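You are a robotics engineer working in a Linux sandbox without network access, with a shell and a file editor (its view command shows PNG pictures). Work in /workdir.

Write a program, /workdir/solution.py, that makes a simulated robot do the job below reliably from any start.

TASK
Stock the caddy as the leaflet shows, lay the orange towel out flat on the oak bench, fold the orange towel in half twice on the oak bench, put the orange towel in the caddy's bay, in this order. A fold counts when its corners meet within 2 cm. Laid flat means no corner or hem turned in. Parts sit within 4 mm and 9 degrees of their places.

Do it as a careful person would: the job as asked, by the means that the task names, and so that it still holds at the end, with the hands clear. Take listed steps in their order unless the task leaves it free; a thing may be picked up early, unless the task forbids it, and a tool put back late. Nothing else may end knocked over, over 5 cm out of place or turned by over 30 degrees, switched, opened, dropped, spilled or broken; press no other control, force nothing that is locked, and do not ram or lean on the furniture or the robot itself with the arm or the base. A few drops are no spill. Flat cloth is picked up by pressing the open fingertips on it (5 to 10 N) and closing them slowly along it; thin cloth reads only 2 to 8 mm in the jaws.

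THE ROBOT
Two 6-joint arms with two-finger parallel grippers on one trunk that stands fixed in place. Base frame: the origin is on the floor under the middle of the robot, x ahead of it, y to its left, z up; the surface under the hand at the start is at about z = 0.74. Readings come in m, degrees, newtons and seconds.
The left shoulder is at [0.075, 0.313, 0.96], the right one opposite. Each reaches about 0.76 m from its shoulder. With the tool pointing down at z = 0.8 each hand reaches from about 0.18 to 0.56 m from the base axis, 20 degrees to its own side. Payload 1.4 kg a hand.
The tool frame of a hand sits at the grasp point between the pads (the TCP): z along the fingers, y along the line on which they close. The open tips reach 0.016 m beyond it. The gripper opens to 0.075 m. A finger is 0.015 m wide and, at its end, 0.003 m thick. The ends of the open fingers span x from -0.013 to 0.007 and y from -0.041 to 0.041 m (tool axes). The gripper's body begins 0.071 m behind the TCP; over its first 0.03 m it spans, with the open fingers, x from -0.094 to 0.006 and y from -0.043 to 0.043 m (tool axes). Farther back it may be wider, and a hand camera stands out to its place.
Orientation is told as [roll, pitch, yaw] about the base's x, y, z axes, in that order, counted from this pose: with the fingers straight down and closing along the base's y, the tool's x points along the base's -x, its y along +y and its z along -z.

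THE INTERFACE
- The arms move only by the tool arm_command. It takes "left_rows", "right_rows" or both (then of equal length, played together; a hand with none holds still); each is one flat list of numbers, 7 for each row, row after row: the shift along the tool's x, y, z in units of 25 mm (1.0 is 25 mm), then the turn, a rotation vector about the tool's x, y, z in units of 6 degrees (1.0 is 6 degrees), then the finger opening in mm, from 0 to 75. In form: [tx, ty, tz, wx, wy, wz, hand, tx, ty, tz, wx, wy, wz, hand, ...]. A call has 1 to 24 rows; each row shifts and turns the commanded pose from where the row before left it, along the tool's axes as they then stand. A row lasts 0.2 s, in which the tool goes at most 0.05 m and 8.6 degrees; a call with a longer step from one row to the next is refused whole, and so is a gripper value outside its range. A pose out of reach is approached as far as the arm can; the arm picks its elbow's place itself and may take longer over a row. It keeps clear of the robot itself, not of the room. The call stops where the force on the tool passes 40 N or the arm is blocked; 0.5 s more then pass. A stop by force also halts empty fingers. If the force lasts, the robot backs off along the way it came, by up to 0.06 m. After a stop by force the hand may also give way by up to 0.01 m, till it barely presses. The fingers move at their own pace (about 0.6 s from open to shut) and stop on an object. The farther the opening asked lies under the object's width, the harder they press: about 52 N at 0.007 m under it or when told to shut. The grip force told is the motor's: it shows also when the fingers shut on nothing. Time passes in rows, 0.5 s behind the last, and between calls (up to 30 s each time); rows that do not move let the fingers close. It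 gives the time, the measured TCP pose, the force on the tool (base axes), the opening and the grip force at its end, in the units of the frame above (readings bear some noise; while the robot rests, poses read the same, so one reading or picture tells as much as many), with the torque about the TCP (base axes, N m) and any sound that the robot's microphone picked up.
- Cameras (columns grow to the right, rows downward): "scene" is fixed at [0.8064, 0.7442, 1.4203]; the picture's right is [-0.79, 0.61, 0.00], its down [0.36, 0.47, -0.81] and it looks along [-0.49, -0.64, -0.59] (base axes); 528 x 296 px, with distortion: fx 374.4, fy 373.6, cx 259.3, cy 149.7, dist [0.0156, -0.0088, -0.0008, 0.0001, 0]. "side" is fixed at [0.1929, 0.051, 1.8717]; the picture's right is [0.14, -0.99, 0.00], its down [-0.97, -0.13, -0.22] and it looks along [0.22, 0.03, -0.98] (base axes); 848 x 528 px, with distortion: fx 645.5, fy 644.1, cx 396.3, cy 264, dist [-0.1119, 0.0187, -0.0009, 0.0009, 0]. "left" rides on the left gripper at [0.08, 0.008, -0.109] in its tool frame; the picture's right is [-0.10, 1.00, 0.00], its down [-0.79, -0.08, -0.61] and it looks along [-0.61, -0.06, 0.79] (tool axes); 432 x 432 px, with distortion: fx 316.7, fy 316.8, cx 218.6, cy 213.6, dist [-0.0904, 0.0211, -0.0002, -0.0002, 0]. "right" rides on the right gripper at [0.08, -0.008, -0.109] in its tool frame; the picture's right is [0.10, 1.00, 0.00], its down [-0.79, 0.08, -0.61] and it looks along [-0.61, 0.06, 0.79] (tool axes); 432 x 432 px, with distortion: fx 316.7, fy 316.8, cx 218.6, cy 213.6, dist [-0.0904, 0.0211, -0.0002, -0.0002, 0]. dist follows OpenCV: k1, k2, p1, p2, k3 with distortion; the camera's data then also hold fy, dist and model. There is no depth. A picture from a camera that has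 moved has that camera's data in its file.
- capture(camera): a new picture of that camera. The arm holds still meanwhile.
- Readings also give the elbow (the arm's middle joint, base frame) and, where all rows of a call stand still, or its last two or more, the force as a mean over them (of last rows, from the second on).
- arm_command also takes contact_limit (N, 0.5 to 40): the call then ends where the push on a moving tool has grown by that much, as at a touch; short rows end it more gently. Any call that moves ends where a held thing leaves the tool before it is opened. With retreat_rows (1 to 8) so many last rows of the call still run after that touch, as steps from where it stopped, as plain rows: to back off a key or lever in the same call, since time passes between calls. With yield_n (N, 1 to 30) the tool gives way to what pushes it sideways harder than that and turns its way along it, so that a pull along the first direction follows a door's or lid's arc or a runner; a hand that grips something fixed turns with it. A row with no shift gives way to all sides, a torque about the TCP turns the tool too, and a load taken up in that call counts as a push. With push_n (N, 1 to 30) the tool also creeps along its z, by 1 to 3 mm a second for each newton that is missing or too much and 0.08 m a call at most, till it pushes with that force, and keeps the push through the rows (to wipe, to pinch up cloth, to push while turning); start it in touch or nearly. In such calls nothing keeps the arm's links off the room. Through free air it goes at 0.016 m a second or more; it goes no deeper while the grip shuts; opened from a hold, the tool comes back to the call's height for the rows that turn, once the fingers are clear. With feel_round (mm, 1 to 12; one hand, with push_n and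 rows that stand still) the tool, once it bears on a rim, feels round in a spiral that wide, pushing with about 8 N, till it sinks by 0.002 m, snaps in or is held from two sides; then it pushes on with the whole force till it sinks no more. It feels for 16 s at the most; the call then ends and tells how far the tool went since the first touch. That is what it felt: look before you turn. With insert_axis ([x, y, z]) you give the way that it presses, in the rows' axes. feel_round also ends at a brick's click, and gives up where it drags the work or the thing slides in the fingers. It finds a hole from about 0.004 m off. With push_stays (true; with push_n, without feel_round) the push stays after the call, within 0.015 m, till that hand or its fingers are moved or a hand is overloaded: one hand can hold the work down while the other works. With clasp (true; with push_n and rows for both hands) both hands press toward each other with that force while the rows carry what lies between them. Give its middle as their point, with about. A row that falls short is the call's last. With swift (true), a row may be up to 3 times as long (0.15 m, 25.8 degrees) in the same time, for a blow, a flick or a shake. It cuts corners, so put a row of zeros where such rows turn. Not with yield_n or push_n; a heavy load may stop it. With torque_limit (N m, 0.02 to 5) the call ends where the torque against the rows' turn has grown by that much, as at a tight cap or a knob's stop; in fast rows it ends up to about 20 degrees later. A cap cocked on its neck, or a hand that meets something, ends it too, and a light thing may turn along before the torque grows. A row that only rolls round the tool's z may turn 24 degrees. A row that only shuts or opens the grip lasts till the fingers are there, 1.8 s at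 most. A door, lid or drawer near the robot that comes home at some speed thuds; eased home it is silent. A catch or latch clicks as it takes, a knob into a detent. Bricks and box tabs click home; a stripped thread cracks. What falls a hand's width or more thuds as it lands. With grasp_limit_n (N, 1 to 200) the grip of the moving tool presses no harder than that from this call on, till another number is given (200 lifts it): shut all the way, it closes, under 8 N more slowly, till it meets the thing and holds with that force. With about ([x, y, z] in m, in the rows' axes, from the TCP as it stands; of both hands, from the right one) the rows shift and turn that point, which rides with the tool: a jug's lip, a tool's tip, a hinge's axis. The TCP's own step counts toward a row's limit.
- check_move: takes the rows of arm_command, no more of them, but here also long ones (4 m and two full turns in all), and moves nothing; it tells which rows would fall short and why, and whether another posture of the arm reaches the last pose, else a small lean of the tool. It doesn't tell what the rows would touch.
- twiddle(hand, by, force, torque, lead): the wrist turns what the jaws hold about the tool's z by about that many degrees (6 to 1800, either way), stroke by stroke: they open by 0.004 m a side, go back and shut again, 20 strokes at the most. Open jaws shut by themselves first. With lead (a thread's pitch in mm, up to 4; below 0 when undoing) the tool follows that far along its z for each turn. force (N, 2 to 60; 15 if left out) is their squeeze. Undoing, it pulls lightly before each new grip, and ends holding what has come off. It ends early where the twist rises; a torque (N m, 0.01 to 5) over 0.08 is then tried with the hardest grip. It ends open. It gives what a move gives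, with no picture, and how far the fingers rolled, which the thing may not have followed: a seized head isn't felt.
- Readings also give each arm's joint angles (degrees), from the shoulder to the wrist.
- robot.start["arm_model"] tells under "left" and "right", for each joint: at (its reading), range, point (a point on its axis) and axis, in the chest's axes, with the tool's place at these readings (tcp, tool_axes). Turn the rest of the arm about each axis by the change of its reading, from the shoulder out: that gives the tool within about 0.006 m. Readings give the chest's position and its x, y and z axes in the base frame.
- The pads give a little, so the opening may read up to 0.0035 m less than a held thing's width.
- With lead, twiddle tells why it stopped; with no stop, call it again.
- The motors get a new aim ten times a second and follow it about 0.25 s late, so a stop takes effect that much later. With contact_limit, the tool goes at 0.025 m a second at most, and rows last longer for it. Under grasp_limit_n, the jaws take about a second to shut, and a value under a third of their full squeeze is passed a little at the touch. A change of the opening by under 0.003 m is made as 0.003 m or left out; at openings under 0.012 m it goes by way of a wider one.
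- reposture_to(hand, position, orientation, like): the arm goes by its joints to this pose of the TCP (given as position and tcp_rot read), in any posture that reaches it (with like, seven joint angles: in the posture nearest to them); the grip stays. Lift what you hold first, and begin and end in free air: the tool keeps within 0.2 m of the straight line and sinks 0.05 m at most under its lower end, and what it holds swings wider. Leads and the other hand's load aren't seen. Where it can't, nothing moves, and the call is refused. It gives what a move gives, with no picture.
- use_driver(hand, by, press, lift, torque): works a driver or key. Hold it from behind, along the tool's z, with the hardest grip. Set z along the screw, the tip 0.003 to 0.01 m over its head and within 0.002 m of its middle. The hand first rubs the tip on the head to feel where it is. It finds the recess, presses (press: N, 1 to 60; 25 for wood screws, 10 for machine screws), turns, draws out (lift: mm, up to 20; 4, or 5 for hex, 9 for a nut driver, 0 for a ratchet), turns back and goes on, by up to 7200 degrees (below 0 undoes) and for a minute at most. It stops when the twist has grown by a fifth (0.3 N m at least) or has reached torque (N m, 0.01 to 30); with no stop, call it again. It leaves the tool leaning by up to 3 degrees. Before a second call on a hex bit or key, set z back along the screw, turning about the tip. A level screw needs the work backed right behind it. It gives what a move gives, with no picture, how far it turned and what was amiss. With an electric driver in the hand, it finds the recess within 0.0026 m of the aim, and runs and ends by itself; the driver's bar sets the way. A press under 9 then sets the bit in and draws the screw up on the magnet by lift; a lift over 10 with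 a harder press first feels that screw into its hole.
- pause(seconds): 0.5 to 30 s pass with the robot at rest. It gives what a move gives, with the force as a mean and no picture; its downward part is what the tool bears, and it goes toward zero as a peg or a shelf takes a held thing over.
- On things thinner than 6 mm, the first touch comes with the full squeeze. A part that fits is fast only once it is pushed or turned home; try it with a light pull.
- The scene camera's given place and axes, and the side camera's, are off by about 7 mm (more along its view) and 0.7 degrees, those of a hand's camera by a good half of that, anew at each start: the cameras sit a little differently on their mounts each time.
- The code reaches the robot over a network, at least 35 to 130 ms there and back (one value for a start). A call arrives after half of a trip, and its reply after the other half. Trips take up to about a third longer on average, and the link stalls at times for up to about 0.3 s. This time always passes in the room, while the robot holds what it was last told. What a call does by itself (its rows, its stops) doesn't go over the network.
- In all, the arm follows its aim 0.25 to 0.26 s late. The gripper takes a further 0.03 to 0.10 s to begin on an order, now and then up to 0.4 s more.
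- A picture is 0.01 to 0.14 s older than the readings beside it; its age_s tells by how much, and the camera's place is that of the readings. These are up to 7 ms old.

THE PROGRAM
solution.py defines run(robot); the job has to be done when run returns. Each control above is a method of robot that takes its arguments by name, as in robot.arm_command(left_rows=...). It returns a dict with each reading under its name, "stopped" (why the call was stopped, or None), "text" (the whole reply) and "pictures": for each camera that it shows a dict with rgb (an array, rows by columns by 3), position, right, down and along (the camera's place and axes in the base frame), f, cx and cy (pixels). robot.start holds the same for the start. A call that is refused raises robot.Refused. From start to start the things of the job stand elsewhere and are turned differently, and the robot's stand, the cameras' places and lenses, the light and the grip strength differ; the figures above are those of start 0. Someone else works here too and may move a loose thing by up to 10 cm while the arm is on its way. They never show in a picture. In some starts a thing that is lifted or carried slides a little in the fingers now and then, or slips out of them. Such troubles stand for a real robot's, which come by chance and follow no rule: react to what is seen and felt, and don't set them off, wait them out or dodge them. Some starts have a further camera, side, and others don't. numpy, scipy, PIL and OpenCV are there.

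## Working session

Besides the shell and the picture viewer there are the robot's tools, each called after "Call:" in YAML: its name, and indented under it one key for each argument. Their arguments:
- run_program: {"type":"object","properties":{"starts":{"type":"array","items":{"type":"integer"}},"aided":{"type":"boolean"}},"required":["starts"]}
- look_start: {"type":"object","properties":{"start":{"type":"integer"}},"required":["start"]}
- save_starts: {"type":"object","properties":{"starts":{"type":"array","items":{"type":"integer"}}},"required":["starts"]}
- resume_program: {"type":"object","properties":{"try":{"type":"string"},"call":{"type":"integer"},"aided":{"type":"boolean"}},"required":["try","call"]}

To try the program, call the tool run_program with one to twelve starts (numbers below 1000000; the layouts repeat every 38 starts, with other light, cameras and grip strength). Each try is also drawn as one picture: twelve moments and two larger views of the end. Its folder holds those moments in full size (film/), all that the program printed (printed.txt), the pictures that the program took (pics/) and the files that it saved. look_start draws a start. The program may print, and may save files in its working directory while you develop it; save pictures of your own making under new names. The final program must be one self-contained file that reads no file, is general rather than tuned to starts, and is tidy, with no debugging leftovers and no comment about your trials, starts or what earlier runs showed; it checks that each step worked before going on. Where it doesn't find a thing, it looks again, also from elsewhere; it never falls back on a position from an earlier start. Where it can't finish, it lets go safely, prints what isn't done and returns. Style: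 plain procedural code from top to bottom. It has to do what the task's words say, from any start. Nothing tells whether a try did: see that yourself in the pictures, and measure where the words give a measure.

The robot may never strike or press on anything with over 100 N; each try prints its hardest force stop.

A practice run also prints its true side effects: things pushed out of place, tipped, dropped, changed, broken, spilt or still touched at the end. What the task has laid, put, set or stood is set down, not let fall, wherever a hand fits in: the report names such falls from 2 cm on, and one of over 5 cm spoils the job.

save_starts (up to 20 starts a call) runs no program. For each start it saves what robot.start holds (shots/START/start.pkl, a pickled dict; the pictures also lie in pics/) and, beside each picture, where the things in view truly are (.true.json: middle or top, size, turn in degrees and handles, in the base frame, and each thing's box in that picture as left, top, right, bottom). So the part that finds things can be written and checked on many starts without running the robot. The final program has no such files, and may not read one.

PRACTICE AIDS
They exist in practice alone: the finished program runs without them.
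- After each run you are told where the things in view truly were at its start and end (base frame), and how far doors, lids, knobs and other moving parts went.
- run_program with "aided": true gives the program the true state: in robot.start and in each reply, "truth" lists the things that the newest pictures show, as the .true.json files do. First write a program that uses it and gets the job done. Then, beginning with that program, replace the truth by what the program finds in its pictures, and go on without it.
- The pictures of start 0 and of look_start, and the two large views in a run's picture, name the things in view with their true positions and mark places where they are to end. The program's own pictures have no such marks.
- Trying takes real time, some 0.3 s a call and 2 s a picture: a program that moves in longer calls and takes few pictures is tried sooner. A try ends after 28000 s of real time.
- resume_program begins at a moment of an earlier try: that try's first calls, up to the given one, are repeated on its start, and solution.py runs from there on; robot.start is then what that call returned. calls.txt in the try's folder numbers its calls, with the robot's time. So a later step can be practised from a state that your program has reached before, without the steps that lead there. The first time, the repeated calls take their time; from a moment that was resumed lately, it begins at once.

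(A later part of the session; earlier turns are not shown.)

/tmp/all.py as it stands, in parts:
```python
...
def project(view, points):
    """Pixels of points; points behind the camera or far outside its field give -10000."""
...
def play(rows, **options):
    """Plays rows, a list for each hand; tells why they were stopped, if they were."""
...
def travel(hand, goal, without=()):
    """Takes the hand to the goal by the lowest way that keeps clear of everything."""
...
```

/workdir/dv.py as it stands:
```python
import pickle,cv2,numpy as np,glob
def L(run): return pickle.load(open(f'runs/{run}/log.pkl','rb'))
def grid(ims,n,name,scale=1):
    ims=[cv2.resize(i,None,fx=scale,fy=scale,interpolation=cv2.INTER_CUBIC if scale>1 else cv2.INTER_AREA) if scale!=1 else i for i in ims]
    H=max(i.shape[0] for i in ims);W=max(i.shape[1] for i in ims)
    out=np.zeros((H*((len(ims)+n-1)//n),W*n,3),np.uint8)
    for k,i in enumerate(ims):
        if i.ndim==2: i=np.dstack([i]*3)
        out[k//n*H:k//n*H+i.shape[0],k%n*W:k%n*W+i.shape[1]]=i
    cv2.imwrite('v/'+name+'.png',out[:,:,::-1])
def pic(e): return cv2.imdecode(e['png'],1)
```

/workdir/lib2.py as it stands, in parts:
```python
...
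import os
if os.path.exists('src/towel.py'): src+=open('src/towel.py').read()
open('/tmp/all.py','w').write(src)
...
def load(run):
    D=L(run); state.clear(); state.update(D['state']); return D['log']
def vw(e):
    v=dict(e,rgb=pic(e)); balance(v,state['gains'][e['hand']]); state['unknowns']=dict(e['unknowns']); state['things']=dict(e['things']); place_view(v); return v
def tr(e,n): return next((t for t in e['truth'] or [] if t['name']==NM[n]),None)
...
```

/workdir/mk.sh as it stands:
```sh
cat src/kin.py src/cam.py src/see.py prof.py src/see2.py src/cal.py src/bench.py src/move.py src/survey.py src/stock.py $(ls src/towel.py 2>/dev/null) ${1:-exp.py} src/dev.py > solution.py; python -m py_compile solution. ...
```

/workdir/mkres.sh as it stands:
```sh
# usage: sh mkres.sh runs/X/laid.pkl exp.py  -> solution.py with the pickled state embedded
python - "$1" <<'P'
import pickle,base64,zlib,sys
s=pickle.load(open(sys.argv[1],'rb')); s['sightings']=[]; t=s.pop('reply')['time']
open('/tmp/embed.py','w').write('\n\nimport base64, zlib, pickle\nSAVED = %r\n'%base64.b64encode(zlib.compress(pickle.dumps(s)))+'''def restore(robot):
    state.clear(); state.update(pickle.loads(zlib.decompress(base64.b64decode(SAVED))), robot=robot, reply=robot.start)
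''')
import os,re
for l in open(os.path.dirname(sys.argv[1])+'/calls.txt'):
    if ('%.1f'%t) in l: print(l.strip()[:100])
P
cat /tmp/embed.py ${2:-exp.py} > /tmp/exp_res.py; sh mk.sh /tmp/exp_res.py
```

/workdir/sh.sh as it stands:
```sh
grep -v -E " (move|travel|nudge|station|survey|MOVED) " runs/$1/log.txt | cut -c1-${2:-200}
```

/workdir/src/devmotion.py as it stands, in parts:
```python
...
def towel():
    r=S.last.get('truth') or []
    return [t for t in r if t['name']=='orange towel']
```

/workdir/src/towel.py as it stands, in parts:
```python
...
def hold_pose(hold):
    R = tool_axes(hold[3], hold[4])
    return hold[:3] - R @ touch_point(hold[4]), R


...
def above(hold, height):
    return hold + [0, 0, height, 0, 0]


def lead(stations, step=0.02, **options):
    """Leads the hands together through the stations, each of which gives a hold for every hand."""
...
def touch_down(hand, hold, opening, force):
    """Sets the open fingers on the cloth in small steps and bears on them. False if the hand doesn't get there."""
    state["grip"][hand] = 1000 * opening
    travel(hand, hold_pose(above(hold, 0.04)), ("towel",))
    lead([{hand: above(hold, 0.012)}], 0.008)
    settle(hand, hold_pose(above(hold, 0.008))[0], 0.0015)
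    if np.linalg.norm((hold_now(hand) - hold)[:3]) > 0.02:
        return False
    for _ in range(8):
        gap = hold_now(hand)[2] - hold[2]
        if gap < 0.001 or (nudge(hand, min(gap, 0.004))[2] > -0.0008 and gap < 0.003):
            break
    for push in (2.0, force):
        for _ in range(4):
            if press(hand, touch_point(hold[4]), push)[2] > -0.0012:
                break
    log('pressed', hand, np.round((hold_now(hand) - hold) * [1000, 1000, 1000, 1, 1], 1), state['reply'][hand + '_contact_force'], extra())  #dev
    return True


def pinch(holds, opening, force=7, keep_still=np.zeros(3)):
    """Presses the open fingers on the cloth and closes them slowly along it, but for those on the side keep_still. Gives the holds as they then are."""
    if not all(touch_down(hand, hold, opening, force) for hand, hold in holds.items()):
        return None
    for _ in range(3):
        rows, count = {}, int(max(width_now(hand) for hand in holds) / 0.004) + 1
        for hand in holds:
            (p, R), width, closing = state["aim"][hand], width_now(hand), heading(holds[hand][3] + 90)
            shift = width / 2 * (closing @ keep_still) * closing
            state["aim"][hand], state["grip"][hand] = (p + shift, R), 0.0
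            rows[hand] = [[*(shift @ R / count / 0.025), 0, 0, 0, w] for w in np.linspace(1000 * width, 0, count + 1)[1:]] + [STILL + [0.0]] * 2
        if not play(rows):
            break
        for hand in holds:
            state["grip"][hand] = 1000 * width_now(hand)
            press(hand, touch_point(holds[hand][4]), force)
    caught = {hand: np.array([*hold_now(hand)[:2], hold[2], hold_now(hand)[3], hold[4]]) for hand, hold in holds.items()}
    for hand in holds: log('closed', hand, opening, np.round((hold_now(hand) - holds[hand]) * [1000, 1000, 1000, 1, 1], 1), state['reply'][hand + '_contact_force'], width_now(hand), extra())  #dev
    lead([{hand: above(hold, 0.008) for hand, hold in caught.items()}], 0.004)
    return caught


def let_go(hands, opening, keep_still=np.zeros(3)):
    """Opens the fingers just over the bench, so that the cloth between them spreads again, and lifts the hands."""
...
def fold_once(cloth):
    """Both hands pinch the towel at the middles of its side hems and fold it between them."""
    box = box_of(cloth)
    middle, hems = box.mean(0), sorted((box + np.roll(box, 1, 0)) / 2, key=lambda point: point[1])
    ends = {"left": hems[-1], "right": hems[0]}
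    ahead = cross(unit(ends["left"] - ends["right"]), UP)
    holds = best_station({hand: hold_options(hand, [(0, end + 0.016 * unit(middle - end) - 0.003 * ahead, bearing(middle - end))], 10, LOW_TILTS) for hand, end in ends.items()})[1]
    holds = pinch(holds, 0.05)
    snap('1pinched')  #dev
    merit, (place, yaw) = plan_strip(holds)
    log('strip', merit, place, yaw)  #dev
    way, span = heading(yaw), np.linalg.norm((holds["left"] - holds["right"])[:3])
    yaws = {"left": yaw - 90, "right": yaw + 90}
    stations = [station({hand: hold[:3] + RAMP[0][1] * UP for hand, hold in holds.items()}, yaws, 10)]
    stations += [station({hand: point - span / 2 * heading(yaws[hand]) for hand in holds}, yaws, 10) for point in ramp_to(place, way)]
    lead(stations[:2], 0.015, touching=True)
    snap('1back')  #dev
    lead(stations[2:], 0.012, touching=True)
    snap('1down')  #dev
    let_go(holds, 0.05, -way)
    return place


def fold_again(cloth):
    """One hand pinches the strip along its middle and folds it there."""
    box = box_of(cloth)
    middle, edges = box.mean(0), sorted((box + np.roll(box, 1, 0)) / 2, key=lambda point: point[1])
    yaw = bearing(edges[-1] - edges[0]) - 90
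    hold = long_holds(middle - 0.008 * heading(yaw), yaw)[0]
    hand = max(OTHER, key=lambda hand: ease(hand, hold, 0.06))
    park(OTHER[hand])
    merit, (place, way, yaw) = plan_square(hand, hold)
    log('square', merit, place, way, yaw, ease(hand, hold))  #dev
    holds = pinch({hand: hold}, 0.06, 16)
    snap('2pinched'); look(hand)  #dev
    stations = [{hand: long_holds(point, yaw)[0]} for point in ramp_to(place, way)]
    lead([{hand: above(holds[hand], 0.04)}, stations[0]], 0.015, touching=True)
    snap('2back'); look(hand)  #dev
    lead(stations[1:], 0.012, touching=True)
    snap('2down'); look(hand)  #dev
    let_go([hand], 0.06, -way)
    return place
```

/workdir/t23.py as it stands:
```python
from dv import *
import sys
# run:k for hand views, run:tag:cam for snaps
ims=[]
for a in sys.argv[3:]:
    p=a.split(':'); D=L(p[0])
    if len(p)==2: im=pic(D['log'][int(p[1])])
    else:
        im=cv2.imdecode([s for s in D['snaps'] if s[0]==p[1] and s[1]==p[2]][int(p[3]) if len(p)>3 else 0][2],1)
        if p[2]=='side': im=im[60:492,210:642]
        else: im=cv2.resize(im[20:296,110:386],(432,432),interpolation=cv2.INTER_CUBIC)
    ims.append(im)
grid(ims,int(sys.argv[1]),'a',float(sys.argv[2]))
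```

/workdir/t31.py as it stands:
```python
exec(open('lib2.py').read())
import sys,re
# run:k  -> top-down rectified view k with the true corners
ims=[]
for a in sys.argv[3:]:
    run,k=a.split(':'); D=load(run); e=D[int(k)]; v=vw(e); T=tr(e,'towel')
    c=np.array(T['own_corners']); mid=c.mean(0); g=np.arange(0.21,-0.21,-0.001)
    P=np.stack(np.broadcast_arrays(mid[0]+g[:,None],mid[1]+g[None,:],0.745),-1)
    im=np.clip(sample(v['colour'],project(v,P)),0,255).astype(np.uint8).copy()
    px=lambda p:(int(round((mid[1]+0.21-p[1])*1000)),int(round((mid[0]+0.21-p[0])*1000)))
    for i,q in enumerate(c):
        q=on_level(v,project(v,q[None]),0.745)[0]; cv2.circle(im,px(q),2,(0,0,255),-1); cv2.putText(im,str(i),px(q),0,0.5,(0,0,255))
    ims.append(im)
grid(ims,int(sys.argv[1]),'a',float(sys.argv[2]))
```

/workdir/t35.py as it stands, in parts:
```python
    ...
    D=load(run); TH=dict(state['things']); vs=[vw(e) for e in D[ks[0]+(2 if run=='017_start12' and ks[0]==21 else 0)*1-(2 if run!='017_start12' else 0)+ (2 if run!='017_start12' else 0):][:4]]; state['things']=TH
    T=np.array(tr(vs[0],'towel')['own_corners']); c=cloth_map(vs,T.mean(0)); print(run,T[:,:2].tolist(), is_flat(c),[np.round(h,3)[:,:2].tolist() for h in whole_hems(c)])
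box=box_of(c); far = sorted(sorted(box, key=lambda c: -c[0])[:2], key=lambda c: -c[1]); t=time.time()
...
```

Call:
resume_program:
  try: "017_start12"
  call: 164
  aided: true

```text
start 12: the program ran to its end; ended at 411 s after 106 calls; force stops 0; side effects: none; picture: runs/023_start12/film.png
truly, at the start (base frame, m): grey cleaning caddy middle [0.472, -0.315, 0.754], turned -90.0 degrees; blue screen spray middle [0.529, 0.396, 0.808], turned -103.0 degrees; red air blower middle [0.456, 0.411, 0.808], turned -103.0 degrees; white swab tube middle [0.449, 0.339, 0.787], turned -103.0 degrees; yellow key brush middle [0.64, 0.346, 0.794], turned 19.0 degrees; green gel tub middle [0.363, 0.432, 0.772], turned -103.0 degrees; purple lube bottle middle [0.325, 0.367, 0.786], turned -103.0 degrees; pink keycap puller middle [0.386, 0.353, 0.798], turned -103.0 degrees; orange towel middle [0.451, 0.13, 0.756], its own corners [[0.409, 0.166, 0.743], [0.388, 0.025, 0.747], [0.578, 0.088, 0.743], [0.524, 0.277, 0.76]], 44% lying open; oak bench top [0.658, 0.03, 0.74], turned -90.0 degrees; caddy's bay top [0.413, -0.316, 0.746], turned -90.0 degrees; beige supplies tray middle [0.429, 0.382, 0.746], turned -103.0 degrees
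truly, at the end (base frame, m): grey cleaning caddy middle [0.472, -0.315, 0.754], turned -90.0 degrees; blue screen spray middle [0.529, 0.396, 0.808], turned -103.0 degrees; red air blower middle [0.456, 0.411, 0.808], turned -103.0 degrees; white swab tube middle [0.449, 0.339, 0.787], turned -103.0 degrees; yellow key brush middle [0.64, 0.346, 0.794], turned 19.0 degrees; green gel tub middle [0.363, 0.432, 0.772], turned -103.0 degrees; purple lube bottle middle [0.325, 0.367, 0.786], turned -103.0 degrees; pink keycap puller middle [0.386, 0.353, 0.798], turned -103.0 degrees; orange towel middle [0.43, 0.07, 0.751], its own corners [[0.305, 0.066, 0.743], [0.35, 0.069, 0.743], [0.348, 0.115, 0.743], [0.329, 0.102, 0.743]], 31% lying open; oak bench top [0.658, 0.03, 0.74], turned -90.0 degrees; caddy's bay top [0.413, -0.316, 0.746], turned -90.0 degrees; beige supplies tray middle [0.429, 0.382, 0.746], turned -103.0 degrees; light tiles lead middle [0.492, -0.637, 1.012]; light tiles plug middle [0.55, -0.623, 1.0], turned -180.0 degrees
```

```bash
cd /workdir && sh sh.sh 023_start12 200; R=023_start12; OMP_NUM_THREADS=1 python t23.py 4 0.8 $R:1pinched:side $R:1down:side $R:fold1:side $R:2pinched:scene $R:2back:scene $R:2down:scene $R:2down:side $R:fold2:side
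```

```text
263 #4 flat? [[0.277, -0.138], [0.59, -0.155], [0.602, 0.156], [0.292, 0.172]] [0.31  0.314 0.311 0.31 ] [-0.002 -0.005 -0.002  0.002] 1.019
280 #4 pressed left [ 0.  -0.   0.1  0.1 -0.2] [-0.4, -1.0, 8.4] 
300 #4 pressed right [ 2.9  2.2 -1.3  0.6  0.3] [-0.4, -0.3, 8.9] 
304 #4 closed left 0.05 [-1.9  0.2  0.   0.1 -0.2] [-1.8, 1.2, 9.0] 0.0042 
304 #4 closed right 0.05 [-1.7  1.  -1.5  0.6  0. ] [0.9, 0.7, 9.5] 0.0042 
305 #4 TOWEL 1pinched [[307, 171, 743], [295, -143, 744], [553, -159, 743], [577, 157, 747]] 0.88 0.769 
305 #4 strip 6.0 [0.356 0.04  0.743] 0
313 #4 TOWEL 1back [[227, 195, 769], [201, -114, 773], [209, -122, 790], [241, 189, 771]] 0.11 0.925 
319 #4 TOWEL 1down [[293, 193, 743], [301, -121, 747], [323, -128, 743], [313, 189, 743]] 0.49 0.773 
348 #8 TOWEL fold1 [[296, 191, 743], [306, -123, 748], [328, -129, 743], [314, 188, 743]] 0.52 0.762 
348 #8 flat? [[0.301, -0.125], [0.461, -0.117], [0.454, 0.192], [0.29, 0.192]] [0.317 0.16  0.309 0.164] [-0.009  0.     0.004 -0.009] 0.536
349 #8 MARK fold1 349.6
349 #8 square 6.0 [0.396 0.08  0.743] [ 0.70710678 -0.70710678  0.        ] 45.0 1.9436679099485445
363 #8 pressed left [-0.  -0.  -3.6 -0.4 -0.2] [2.3, -0.3, 18.3] 
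372 #8 closed left 0.06 [-3.8  1.5 -3.6 -0.2 -1.4] [2.7, -1.7, 17.7] 0.0084 
374 #8 TOWEL 2pinched [[285, 174, 743], [303, -96, 746], [324, -102, 743], [303, 170, 743]] 0.45 0.774 
378 #9 TOWEL 2back [[250, 131, 771], [290, 127, 768], [318, 146, 753], [283, 156, 752]] 0.11 0.928 
384 #10 TOWEL 2down [[303, 69, 743], [348, 71, 743], [346, 118, 743], [327, 104, 743]] 0.28 0.782 
409 #15 TOWEL fold2 [[305, 66, 743], [350, 69, 743], [348, 115, 743], [329, 102, 743]] 0.31 0.776 
409 #15 flat? [[0.424, -0.053], [0.534, 0.064], [0.443, 0.188], [0.298, 0.077]] [0.181 0.16  0.155 0.182] [-0.005  0.004 -0.016 -0.012] 0.306
410 #15 MARK fold2 410.9
410 #15 END real 542 cpu 4
```

View /workdir/v/a.png

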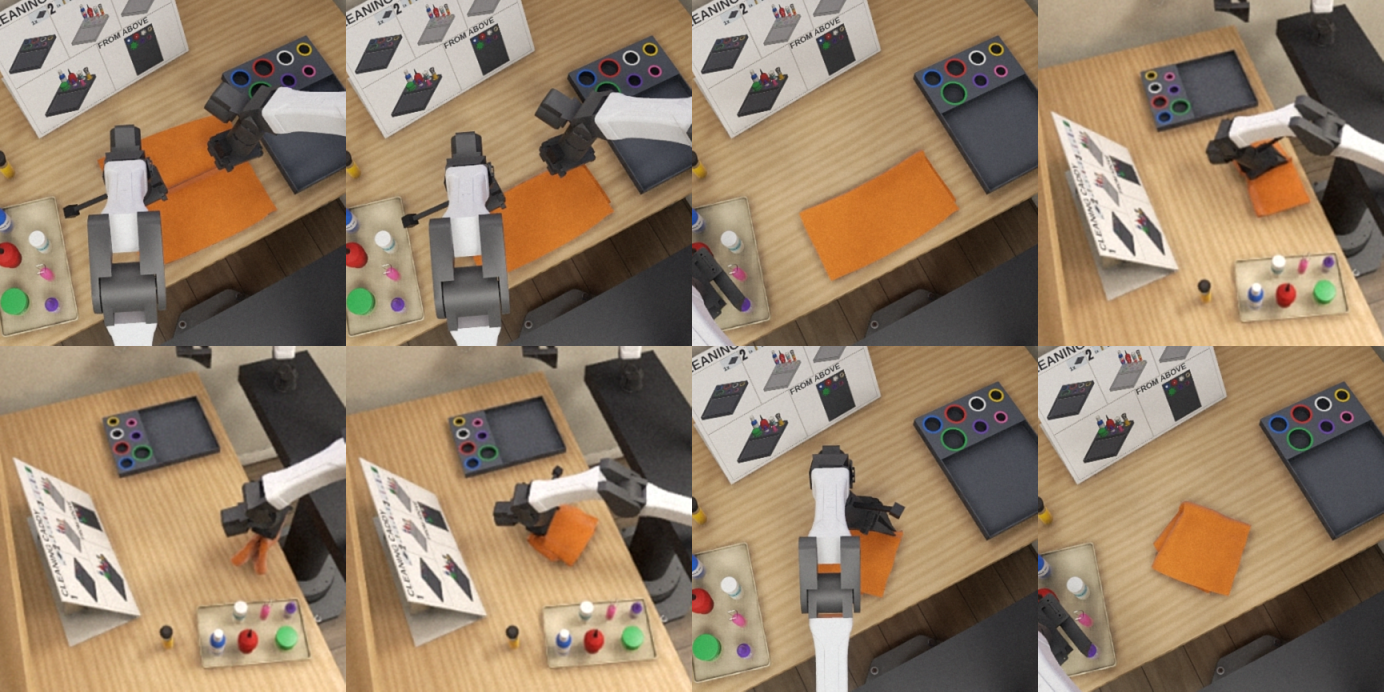

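```bash
cd /workdir && R=023_start12; OMP_NUM_THREADS=1 python t23.py 4 0.8 $R:8 $R:9 $R:10 $R:2back:side $R:11 $R:12 $R:13 $R:14 $R:4 $R:5 $R:6 $R:7
```

```text
(no output)
```

View /workdir/v/a.png

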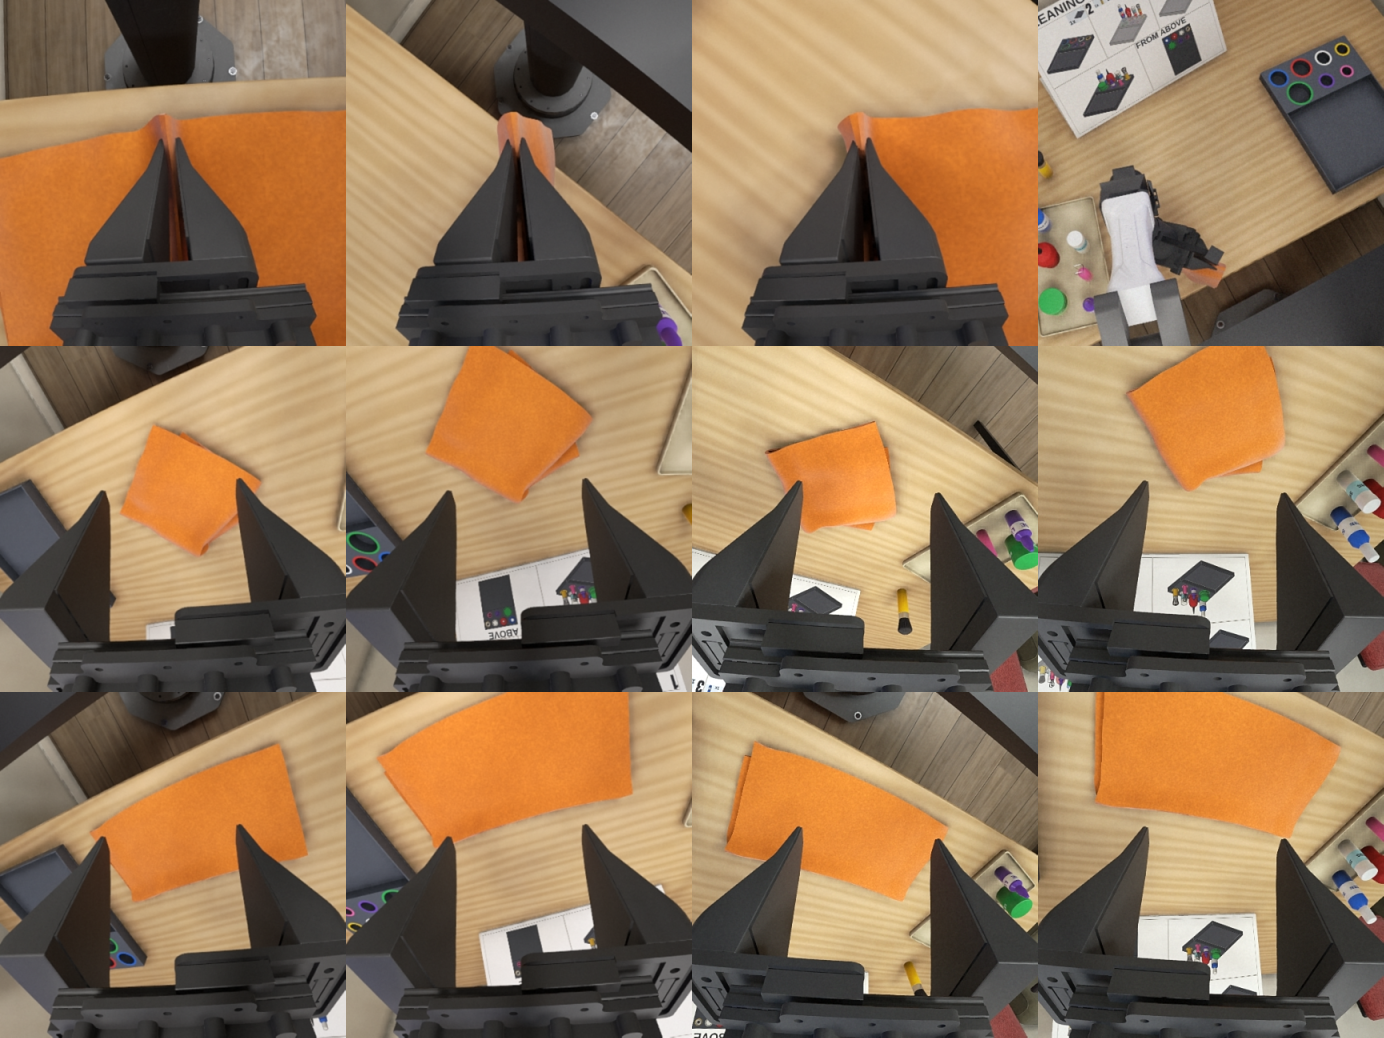

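```bash
cd /workdir && awk '$1>=349 && $1<=392' runs/023_start12/log.txt | cut -c1-170; grep -E "move r" runs/022_start12/log.txt | cut -c1-120 | head -12;  grep -E "move r|closed" runs/021_start12/log.txt | cut -c1-120 | awk '{print $1,$3,$(NF-1),$NF}' | tr '\n' ';'
```

```text
349 #8 MARK fold1 349.6
349 #8 square 6.0 [0.396 0.08  0.743] [ 0.70710678 -0.70710678  0.        ] 45.0 1.9436679099485445
349 #8 travel l 0.0 0.001 [0.073 0.043]
352 #8 move l 13  [0.3241 0.0409 0.8084] [3.5 7.  6.2] 60.0  left hand out of reach, approached as far as the arm can: row 11 (row 11: joint 4 at its end (1 is at the sho
354 #8 move l 6  [0.3219 0.0347 0.7736] [ 1.3  0.8 -0.7] 60.0  
355 #8 nudge l [-2.2 -0.5 -3.1] [-3.2  2.2  0.2] 
356 #8 nudge l [ 0.  -0.4 -2.9] [-3.6  2.9  0.9] 
357 #8 nudge l [-0.  -0.1 -1.9] [-3.3  3.4  3.5] 
358 #8 nudge l [ 0.2 -0.1 -0.4] [-1.7  1.7  3. ] 
359 #8 nudge l [ 0.1  0.2 -0.4] [-3.6  2.3  4.2] 
361 #8 nudge l [-0.1  0.3  0.2] [ 1.7 -0.4  3.2] 
362 #8 nudge l [ 0.8  0.1 -5.8] [-0.7  1.3 16.8] 
363 #8 nudge l [-0.1 -0.2 -0.3] [ 2.3 -0.3 18.3] 
363 #8 pressed left [-0.  -0.  -3.6 -0.4 -0.2] [2.3, -0.3, 18.3] 
372 #8 closed left 0.06 [-3.8  1.5 -3.6 -0.2 -1.4] [2.7, -1.7, 17.7] 0.0084 
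374 #8 move l 5  [0.3128 0.0362 0.7715] [-4.   0.8  1.3] 6.2  
374 #8 TOWEL 2pinched [[285, 174, 743], [303, -96, 746], [324, -102, 743], [303, 170, 743]] 0.45 0.774 
378 #9 move l 15 t [0.2734 0.1352 0.9219] [-2.1  2.5 -4.3] 4.1  
378 #9 TOWEL 2back [[250, 131, 771], [290, 127, 768], [318, 146, 753], [283, 156, 752]] 0.11 0.928 
384 #10 move l 23 t [ 0.4166 -0.0089  0.7755] [-0.3 -0.2  9.3] 4.2  
384 #10 TOWEL 2down [[303, 69, 743], [348, 71, 743], [346, 118, 743], [327, 104, 743]] 0.28 0.782 
385 #11 move l 2 t [ 0.4225 -0.0157  0.7777] [ 0.6 -1.4  2.2] 15.2  
386 #11 move l 2 t [ 0.4287 -0.0211  0.7744] [ 1.7 -1.4 -1.1] 30.2  
387 #11 move l 2 t [ 0.4331 -0.0267  0.778 ] [ 2.1 -2.2  2.5] 45.2  
388 #11 move l 2 t [ 0.4321 -0.0292  0.7775] [ 2.  -2.4  1.9] 60.2  
391 #11 move l 7  [ 0.4278 -0.0287  0.8286] [ 0.2 -1.7  1.7] 60.2  
391 #11 travel l 0.09 0.003 [0.015 0.135]
349 #1 move r 14  [ 0.3833 -0.024   0.8029] [ 0.2  1.8 -0.9] 60.0  
351 #1 move r 5  [ 0.3781 -0.0272  0.7726] [-5.  -1.4 -3.2] 60.0  
371 #1 move r 6  [ 0.3847 -0.0209  0.7712] [0.3 1.8 2.8] 6.1  
373 #2 move r 6  [ 0.3877 -0.021   0.8262] [ 3.2  1.7 -0.2] 6.1  
376 #4 move r 10  [ 0.3812 -0.0205  0.7719] [-3.2  2.2 11.6] 6.1  
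377 #4 move r 2 t [ 0.3841 -0.0205  0.7649] [-0.4  2.2  7.5] 19.1  
378 #4 move r 2 t [ 0.3845 -0.0205  0.7646] [0.1 2.1 7.2] 37.0  
380 #4 move r 2 t [ 0.3842 -0.0202  0.7646] [-0.3  2.5  7.3] 56.2  
381 #4 move r 2 t [ 0.3834 -0.0215  0.7638] [-1.1  1.2  6.4] 74.9  
383 #4 move r 7  [ 0.3857 -0.0227  0.8043] [ 2.4 -1.2 -9.4] 75.0  
385 #4 move r 4  [ 0.3793 -0.0272  0.7971] [-2.8 -1.9 -3.2] 60.0  
387 #4 move r 5  [ 0.3844 -0.0245  0.774 ] [2.2 0.8 1.6] 60.0  
345 move 1.1] 60.0;347 move -3.6] 60.0;366 closed 17.4] 0.0095;368 move -1.8] 8.8;370 move -6.4] 8.4;373 move 12.9] 8.3;374 move 1.5] 18.8;375 move 2.1] 37.7;376 move 1.3] 56.5;377 move 1.5] 74.6;379 move -11.3] 75.0;380 move -0.3] 60.0;382 move -1.3] 60.0;399 closed 26.7] 0.0074;401 move 2.3] 6.2;403 move ] 6.2;406 move 9.5] 6.2;407 move ] 16.9;408 move 6.1] 37.7;409 move 6.7] 56.6;410 move ] 74.2;412 move -9.8] 74.6;415 move -0.2] 59.6;416 move 0.6] 59.6;434 closed 14.5] 0.0088;436 move 2.1] 8.5;438 move ] 8.5;441 move ] 8.5;442 move 4.9] 18.5;443 move 6.1] 37.4;444 move 3.7] 56.2;445 move 4.7] 74.6;447 move -6.8] 75.0;449 move 0.6] 40.0;450 move -2.2] 40.0;462 closed 24.2] 0.0035;464 move 3.6] 3.4;466 move 1.5] 3.4;469 move ] 3.5;470 move 9.3] 18.5;471 move 8.9] 37.4;472 move 9.3] 56.2;473 move ] 74.6;475 move -7.5] 75.0;
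```

```bash
cd /workdir
python - <<'E'
s=open('src/towel.py').read()
s=s.replace("def pinch(holds, opening, force=7, keep_still=np.zeros(3)):","def pinch(holds, opening, force=7, squeeze=200, keep_still=np.zeros(3)):")
s=s.replace("if not play(rows):","if not play(rows, grasp_limit_n=squeeze):")
s=s.replace("- 0.003 * ahead","- 0.01 * ahead")
s=s.replace("travel(hand, hold_pose(above(hold, 0.04)), (\"towel\",))","travel(hand, hold_pose(above(hold, 0.03)), (\"towel\",))")
s=s.replace("holds = pinch({hand: hold}, 0.06, 16)","holds = pinch({hand: hold}, 0.075, 12, 14)")
s=s.replace("lead([{hand: above(holds[hand], 0.04)}, stations[0]], 0.015, touching=True)","lead([{hand: above(holds[hand], 0.025)}, stations[0]], 0.015, touching=True)")
s=s.replace("let_go([hand], 0.06, -way)","let_go([hand], 0.075, -way)")
open('src/towel.py','w').write(s)
E
sh mkres.sh runs/017_start12/laid.pkl
```

```text
164 246.6 s arm_command
```

Call:
resume_program:
  try: "017_start12"
  call: 164
  aided: true

```text
start 12: the program ran to its end; ended at 412 s after 108 calls; force stops 0; side effects: none; picture: runs/024_start12/film.png
truly, at the start (base frame, m): grey cleaning caddy middle [0.472, -0.315, 0.754], turned -90.0 degrees; blue screen spray middle [0.529, 0.396, 0.808], turned -103.0 degrees; red air blower middle [0.456, 0.411, 0.808], turned -103.0 degrees; white swab tube middle [0.449, 0.339, 0.787], turned -103.0 degrees; yellow key brush middle [0.64, 0.346, 0.794], turned 19.0 degrees; green gel tub middle [0.363, 0.432, 0.772], turned -103.0 degrees; purple lube bottle middle [0.325, 0.367, 0.786], turned -103.0 degrees; pink keycap puller middle [0.386, 0.353, 0.798], turned -103.0 degrees; orange towel middle [0.451, 0.13, 0.756], its own corners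 [[0.409, 0.166, 0.743], [0.388, 0.025, 0.747], [0.578, 0.088, 0.743], [0.524, 0.277, 0.76]], 44% lying open; oak bench top [0.658, 0.03, 0.74], turned -90.0 degrees; caddy's bay top [0.413, -0.316, 0.746], turned -90.0 degrees; beige supplies tray middle [0.429, 0.382, 0.746], turned -103.0 degrees
truly, at the end (base frame, m): grey cleaning caddy middle [0.472, -0.315, 0.754], turned -90.0 degrees; blue screen spray middle [0.529, 0.396, 0.808], turned -103.0 degrees; red air blower middle [0.456, 0.411, 0.808], turned -103.0 degrees; white swab tube middle [0.449, 0.339, 0.787], turned -103.0 degrees; yellow key brush middle [0.64, 0.346, 0.794], turned 19.0 degrees; green gel tub middle [0.363, 0.432, 0.772], turned -103.0 degrees; purple lube bottle middle [0.325, 0.367, 0.786], turned -103.0 degrees; pink keycap puller middle [0.386, 0.353, 0.798], turned -103.0 degrees; orange towel middle [0.43, 0.126, 0.759], its own corners [[0.353, 0.176, 0.76], [0.433, 0.115, 0.743], [0.438, 0.139, 0.743], [0.357, 0.186, 0.753]], 24% lying open; oak bench top [0.658, 0.03, 0.74], turned -90.0 degrees; caddy's bay top [0.413, -0.316, 0.746], turned -90.0 degrees; beige supplies tray middle [0.429, 0.382, 0.746], turned -103.0 degrees; light tiles lead middle [0.492, -0.637, 1.012]; light tiles plug middle [0.55, -0.623, 1.0], turned -180.0 degrees
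```

```bash
cd /workdir; sh sh.sh 024_start12 200; grep -A8 "closed left 0.075" runs/024_start12/log.txt | grep move | cut -c1-120; R=024_start12; OMP_NUM_THREADS=1 python t23.py 4 0.8 $R:fold1:side $R:2back:scene $R:2down:scene $R:fold2:side $R:8 $R:9 $R:11 $R:14
```

```text
263 #4 flat? [[0.277, -0.138], [0.59, -0.155], [0.601, 0.156], [0.292, 0.171]] [0.31  0.314 0.311 0.31 ] [-0.002 -0.007 -0.001  0.003] 1.019
281 #4 pressed left [ 1.6 -1.  -0.2 -1.1 -0.2] [2.0, 0.0, 10.2] 
299 #4 pressed right [ 1.3  0.8 -1.6  1.   0.1] [0.6, 0.6, 8.3] 
304 #4 closed left 0.05 [ 1.3 -0.7 -0.1 -1.1 -0.3] [1.2, 0.3, 9.6] 0.0038 
304 #4 closed right 0.05 [ 2.5  0.1 -1.6  0.8  0.1] [0.8, 1.1, 8.1] 0.004 
305 #4 TOWEL 1pinched [[304, 172, 743], [291, -142, 745], [562, -154, 743], [573, 160, 747]] 0.88 0.771 
305 #4 strip 6.0 [0.356 0.04  0.743] 0
314 #4 TOWEL 1back [[232, 196, 771], [225, -117, 770], [232, -119, 773], [244, 194, 770]] 0.09 0.928 
320 #4 TOWEL 1down [[288, 195, 748], [291, -119, 750], [314, -123, 748], [290, 189, 743]] 0.49 0.773 
349 #8 TOWEL fold1 [[290, 194, 748], [294, -119, 748], [318, -124, 746], [292, 190, 743]] 0.5 0.78 
349 #8 flat? [[0.293, -0.12], [0.455, -0.119], [0.447, 0.197], [0.288, 0.195]] [0.315 0.162 0.316 0.159] [-0.006  0.001  0.004 -0.007] 0.536
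350 #8 MARK fold1 350.4
350 #8 square 6.0 [0.396 0.08  0.743] [ 0.70710678 -0.70710678  0.        ] 45.0 3.7484990916467495
366 #8 pressed left [ 1.5 -0.3 -2.  -0.2 -0.2] [-0.5, 0.0, 13.5] 
373 #8 closed left 0.075 [-1.5  1.  -2.7  0.3 -1.2] [3.3, -2.1, 13.1] 0.0352 
375 #8 TOWEL 2pinched [[289, 171, 748], [283, -92, 747], [306, -98, 746], [292, 167, 743]] 0.43 0.786 
379 #9 TOWEL 2back [[310, 216, 746], [403, 150, 744], [414, 170, 743], [318, 214, 743]] 0.17 0.924 
385 #10 TOWEL 2down [[349, 185, 763], [427, 122, 743], [433, 145, 743], [353, 196, 756]] 0.24 0.802 
410 #15 TOWEL fold2 [[353, 176, 760], [433, 115, 743], [438, 139, 743], [357, 186, 753]] 0.24 0.8 
410 #15 flat? [[0.375, 0.035], [0.527, 0.072], [0.474, 0.241], [0.357, 0.171]] [0.138 0.157 0.177 0.137] [-0.007 -0.004 -0.007  0.   ] 0.243
412 #15 MARK fold2 412.2
412 #15 END real 481 cpu 5
375 #8 move l 5  [0.3133 0.0375 0.7719] [ 0.  -0.2  1.6] 31.9  
379 #9 move l 15 t [0.2753 0.1339 0.9244] [-0.2  1.2 -1.8] 30.5  
385 #10 move l 23 t [ 0.4184 -0.0068  0.7729] [1.5 1.9 6.7] 30.5  
386 #11 move l 2 t [ 0.4268 -0.0116  0.7763] [1.8 1.6 3.3] 30.4  
387 #11 move l 2 t [ 0.4339 -0.0203  0.7752] [ 2.3 -0.4  2.3] 37.4  
```

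View /workdir/v/a.png

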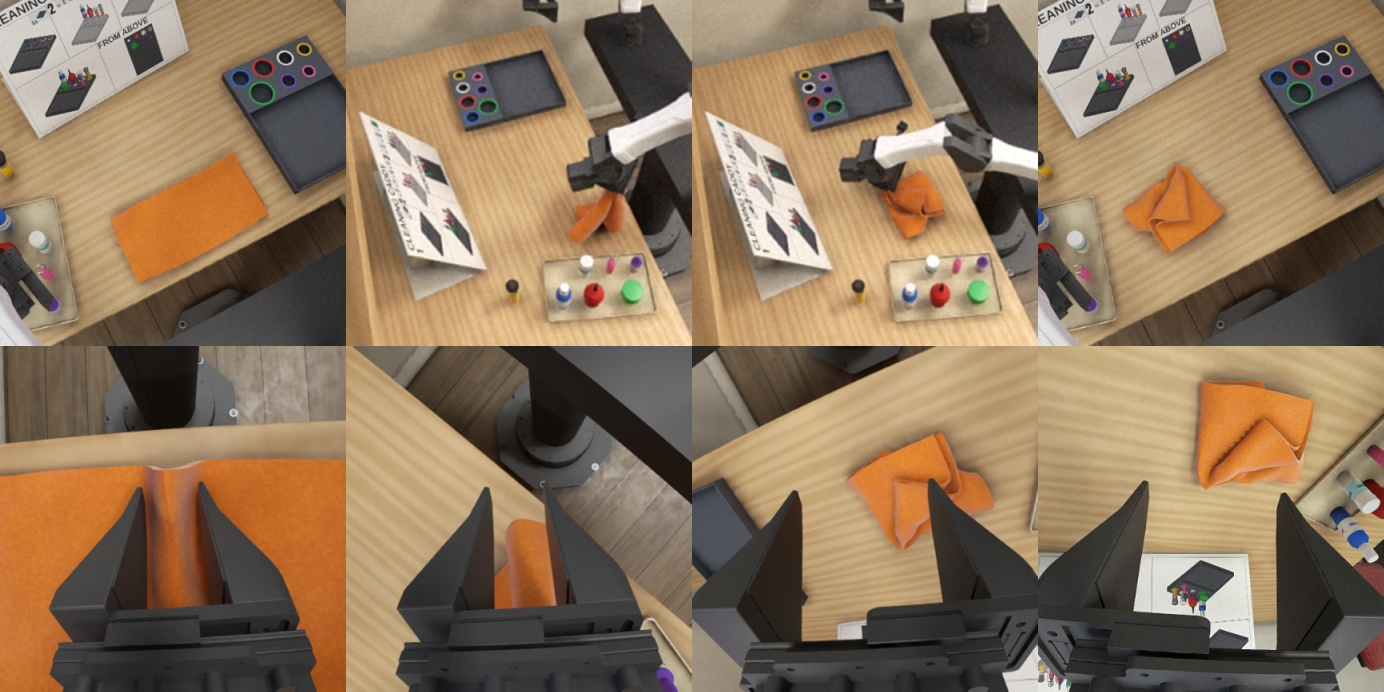

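```bash
cd /workdir && grep TOWEL runs/017_start12/log.txt | cut -c1-140; OMP_NUM_THREADS=1 python t31.py 4 0.8 024_start12:0 024_start12:1 024_start12:2 024_start12:3 024_start12:4 024_start12:5 024_start12:6 024_start12:7
```

```text
74 #21 TOWEL start [[409, 166, 743], [388, 25, 747], [578, 88, 743], [524, 277, 760]] 0.44 0.796 
119 #23 TOWEL apinched [[410, 166, 743], [388, 25, 744], [586, 88, 755], [511, 271, 746]] 0.42 0.793 
127 #23 TOWEL ahung [[228, 159, 824], [230, -108, 783], [298, -78, 1053], [263, 125, 1070]] 0.16 1.103 
128 #23 TOWEL ataut [[207, 155, 825], [216, -108, 785], [299, -73, 1051], [262, 128, 1073]] 0.17 1.105 
132 #23 TOWEL ahalf [[313, 142, 743], [252, -117, 683], [466, -76, 850], [436, 121, 874]] 0.56 0.902 
136 #23 TOWEL adown [[305, 181, 743], [265, -133, 743], [516, -66, 743], [574, 119, 743]] 0.87 0.765 
143 #23 TOWEL aopen [[303, 180, 743], [265, -133, 743], [516, -66, 743], [584, 153, 745]] 0.92 0.766 
162 #27 TOWEL alaid [[303, 180, 743], [265, -133, 743], [516, -66, 743], [584, 153, 745]] 0.92 0.766 
201 #29 TOWEL bpinched [[301, 146, 756], [268, -100, 759], [515, -70, 743], [591, 151, 746]] 0.88 0.771 
209 #29 TOWEL bhung [[599, 140, 1064], [602, -108, 1058], [593, -148, 826], [621, 139, 780]] 0.15 1.094 
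210 #29 TOWEL btaut [[599, 141, 1061], [601, -109, 1053], [622, -147, 817], [651, 142, 778]] 0.15 1.089 
214 #29 TOWEL bhalf [[416, 137, 884], [413, -110, 880], [555, -145, 743], [641, 139, 748]] 0.63 0.901 
218 #29 TOWEL bdown [[285, 135, 746], [279, -113, 745], [584, -156, 743], [596, 160, 747]] 0.95 0.76 
225 #29 TOWEL bopen [[285, 173, 743], [274, -139, 745], [584, -156, 743], [596, 160, 747]] 1.0 0.748 
245 #33 TOWEL blaid [[285, 173, 743], [274, -139, 745], [584, -156, 743], [596, 160, 747]] 1.0 0.748 
```

View /workdir/v/a.png

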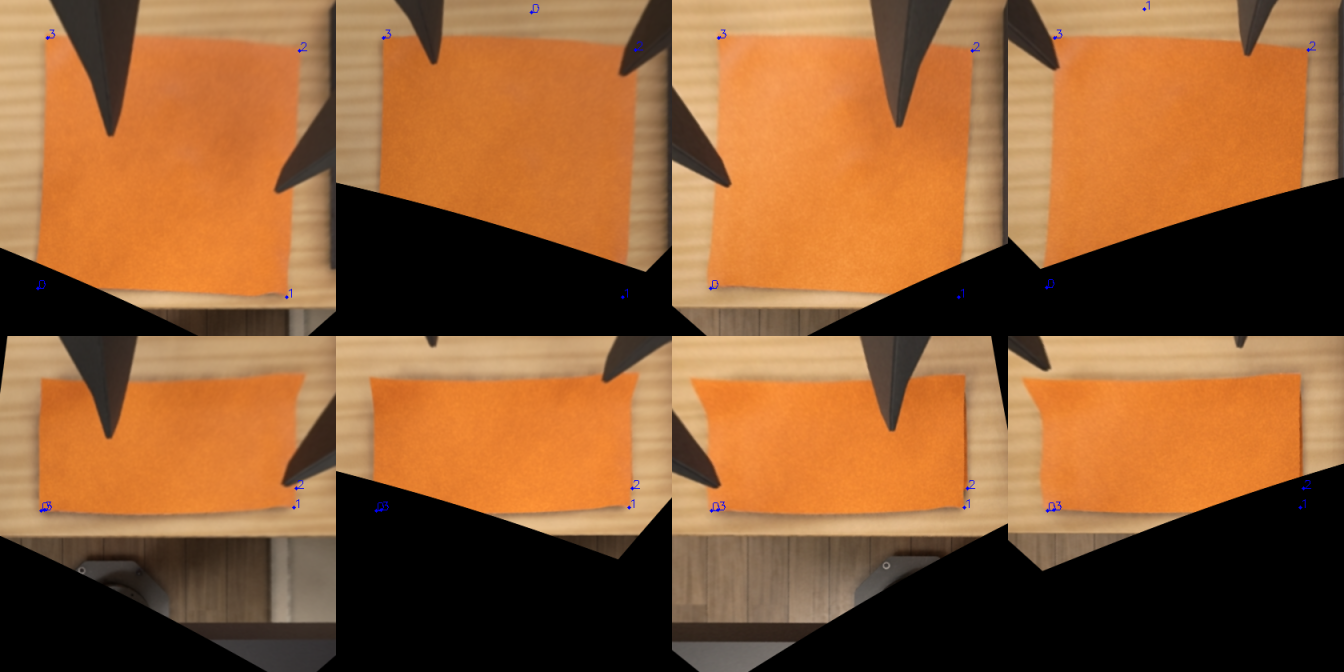

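```bash
cd /workdir && cat > t39.py <<'E'
exec(open('lib2.py').read())
import sys
# run:k:corner -> zoom round the true corner
ims=[]
for a in sys.argv[2:]:
    run,k,c=a.split(':'); D=load(run); e=D[int(k)]; v=vw(e); T=tr(e,'towel')
    P=project(v,np.array(T['own_corners'])); u=P[int(c)]; z=4
    M=np.array([[z,0,220-z*u[0]],[0,z,220-z*u[1]]],float)
    im=cv2.warpAffine(np.clip(v['colour'],0,255).astype(np.uint8),M,(440,440),flags=cv2.INTER_CUBIC)
    for i,q in enumerate(P):
        q=(M@[*q,1]).astype(int); cv2.circle(im,tuple(q),2,(0,0,255),-1); cv2.putText(im,str(i),tuple(q+[5,0]),0,0.5,(0,0,255))
    ims.append(im)
grid(ims,int(sys.argv[1]),'a',1.0)
E
OMP_NUM_THREADS=1 python t39.py 3 024_start12:6:2 024_start12:4:2 024_start12:4:0 023_start12:6:2 023_start12:4:0 020_start12:6:2
```

```text
(no output)
```

View /workdir/v/a.png

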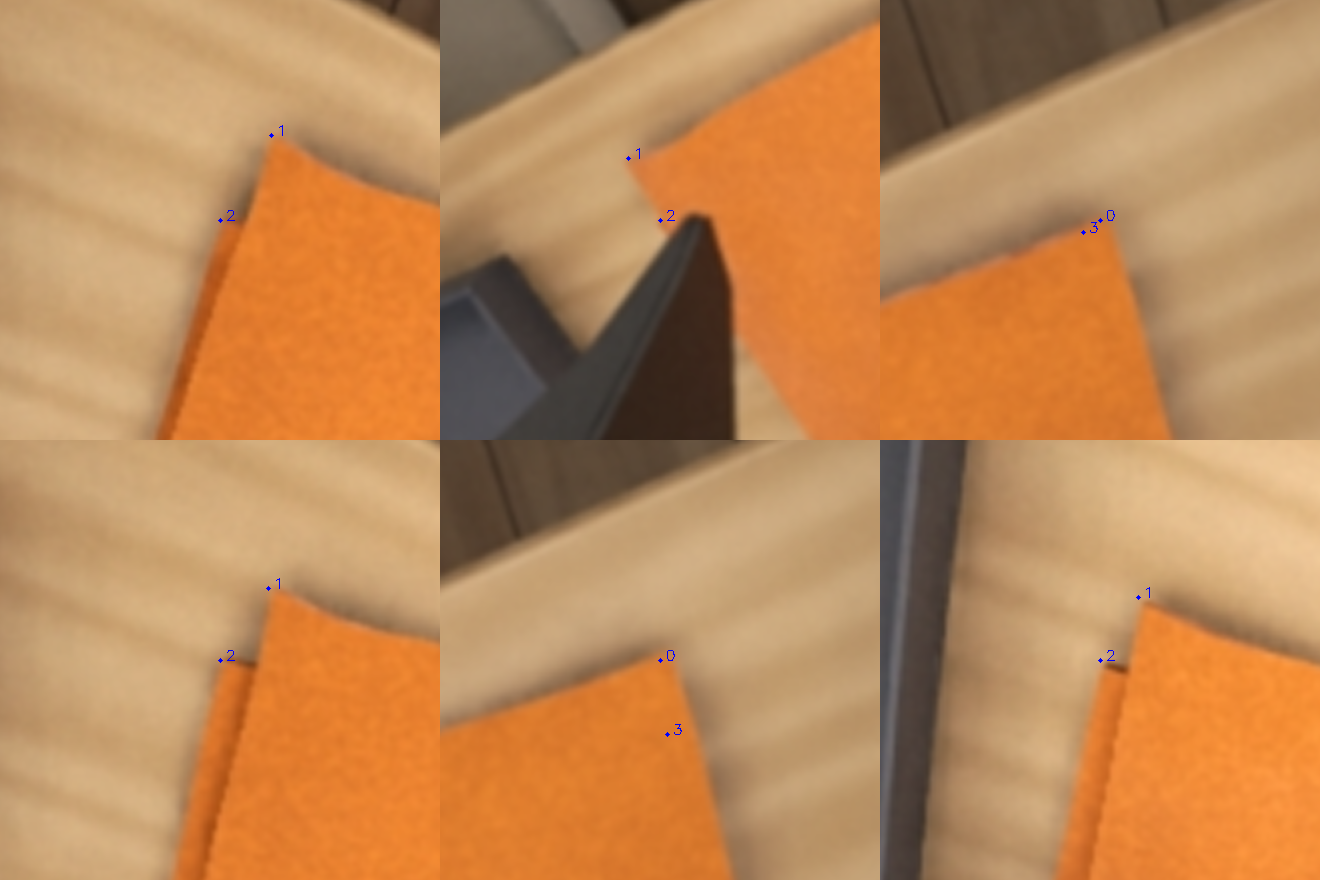

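```bash
cd /workdir && cat > t40.py <<'E'
from dv import *
import sys
ims=[]
for a in sys.argv[2:]:
    r,k=a.split(':'); im=pic(L(r)['log'][int(k)]); ims.append(cv2.resize(im[120:330,110:320],None,fx=2.1,fy=2.1,interpolation=cv2.INTER_CUBIC))
grid(ims,int(sys.argv[1]),'a',1.0)
E
OMP_NUM_THREADS=1 python t40.py 3 024_start12:8 024_start12:9 023_start12:8 021_start12:0 021_start12:1 021_start12:2
```

```text
(no output)
```

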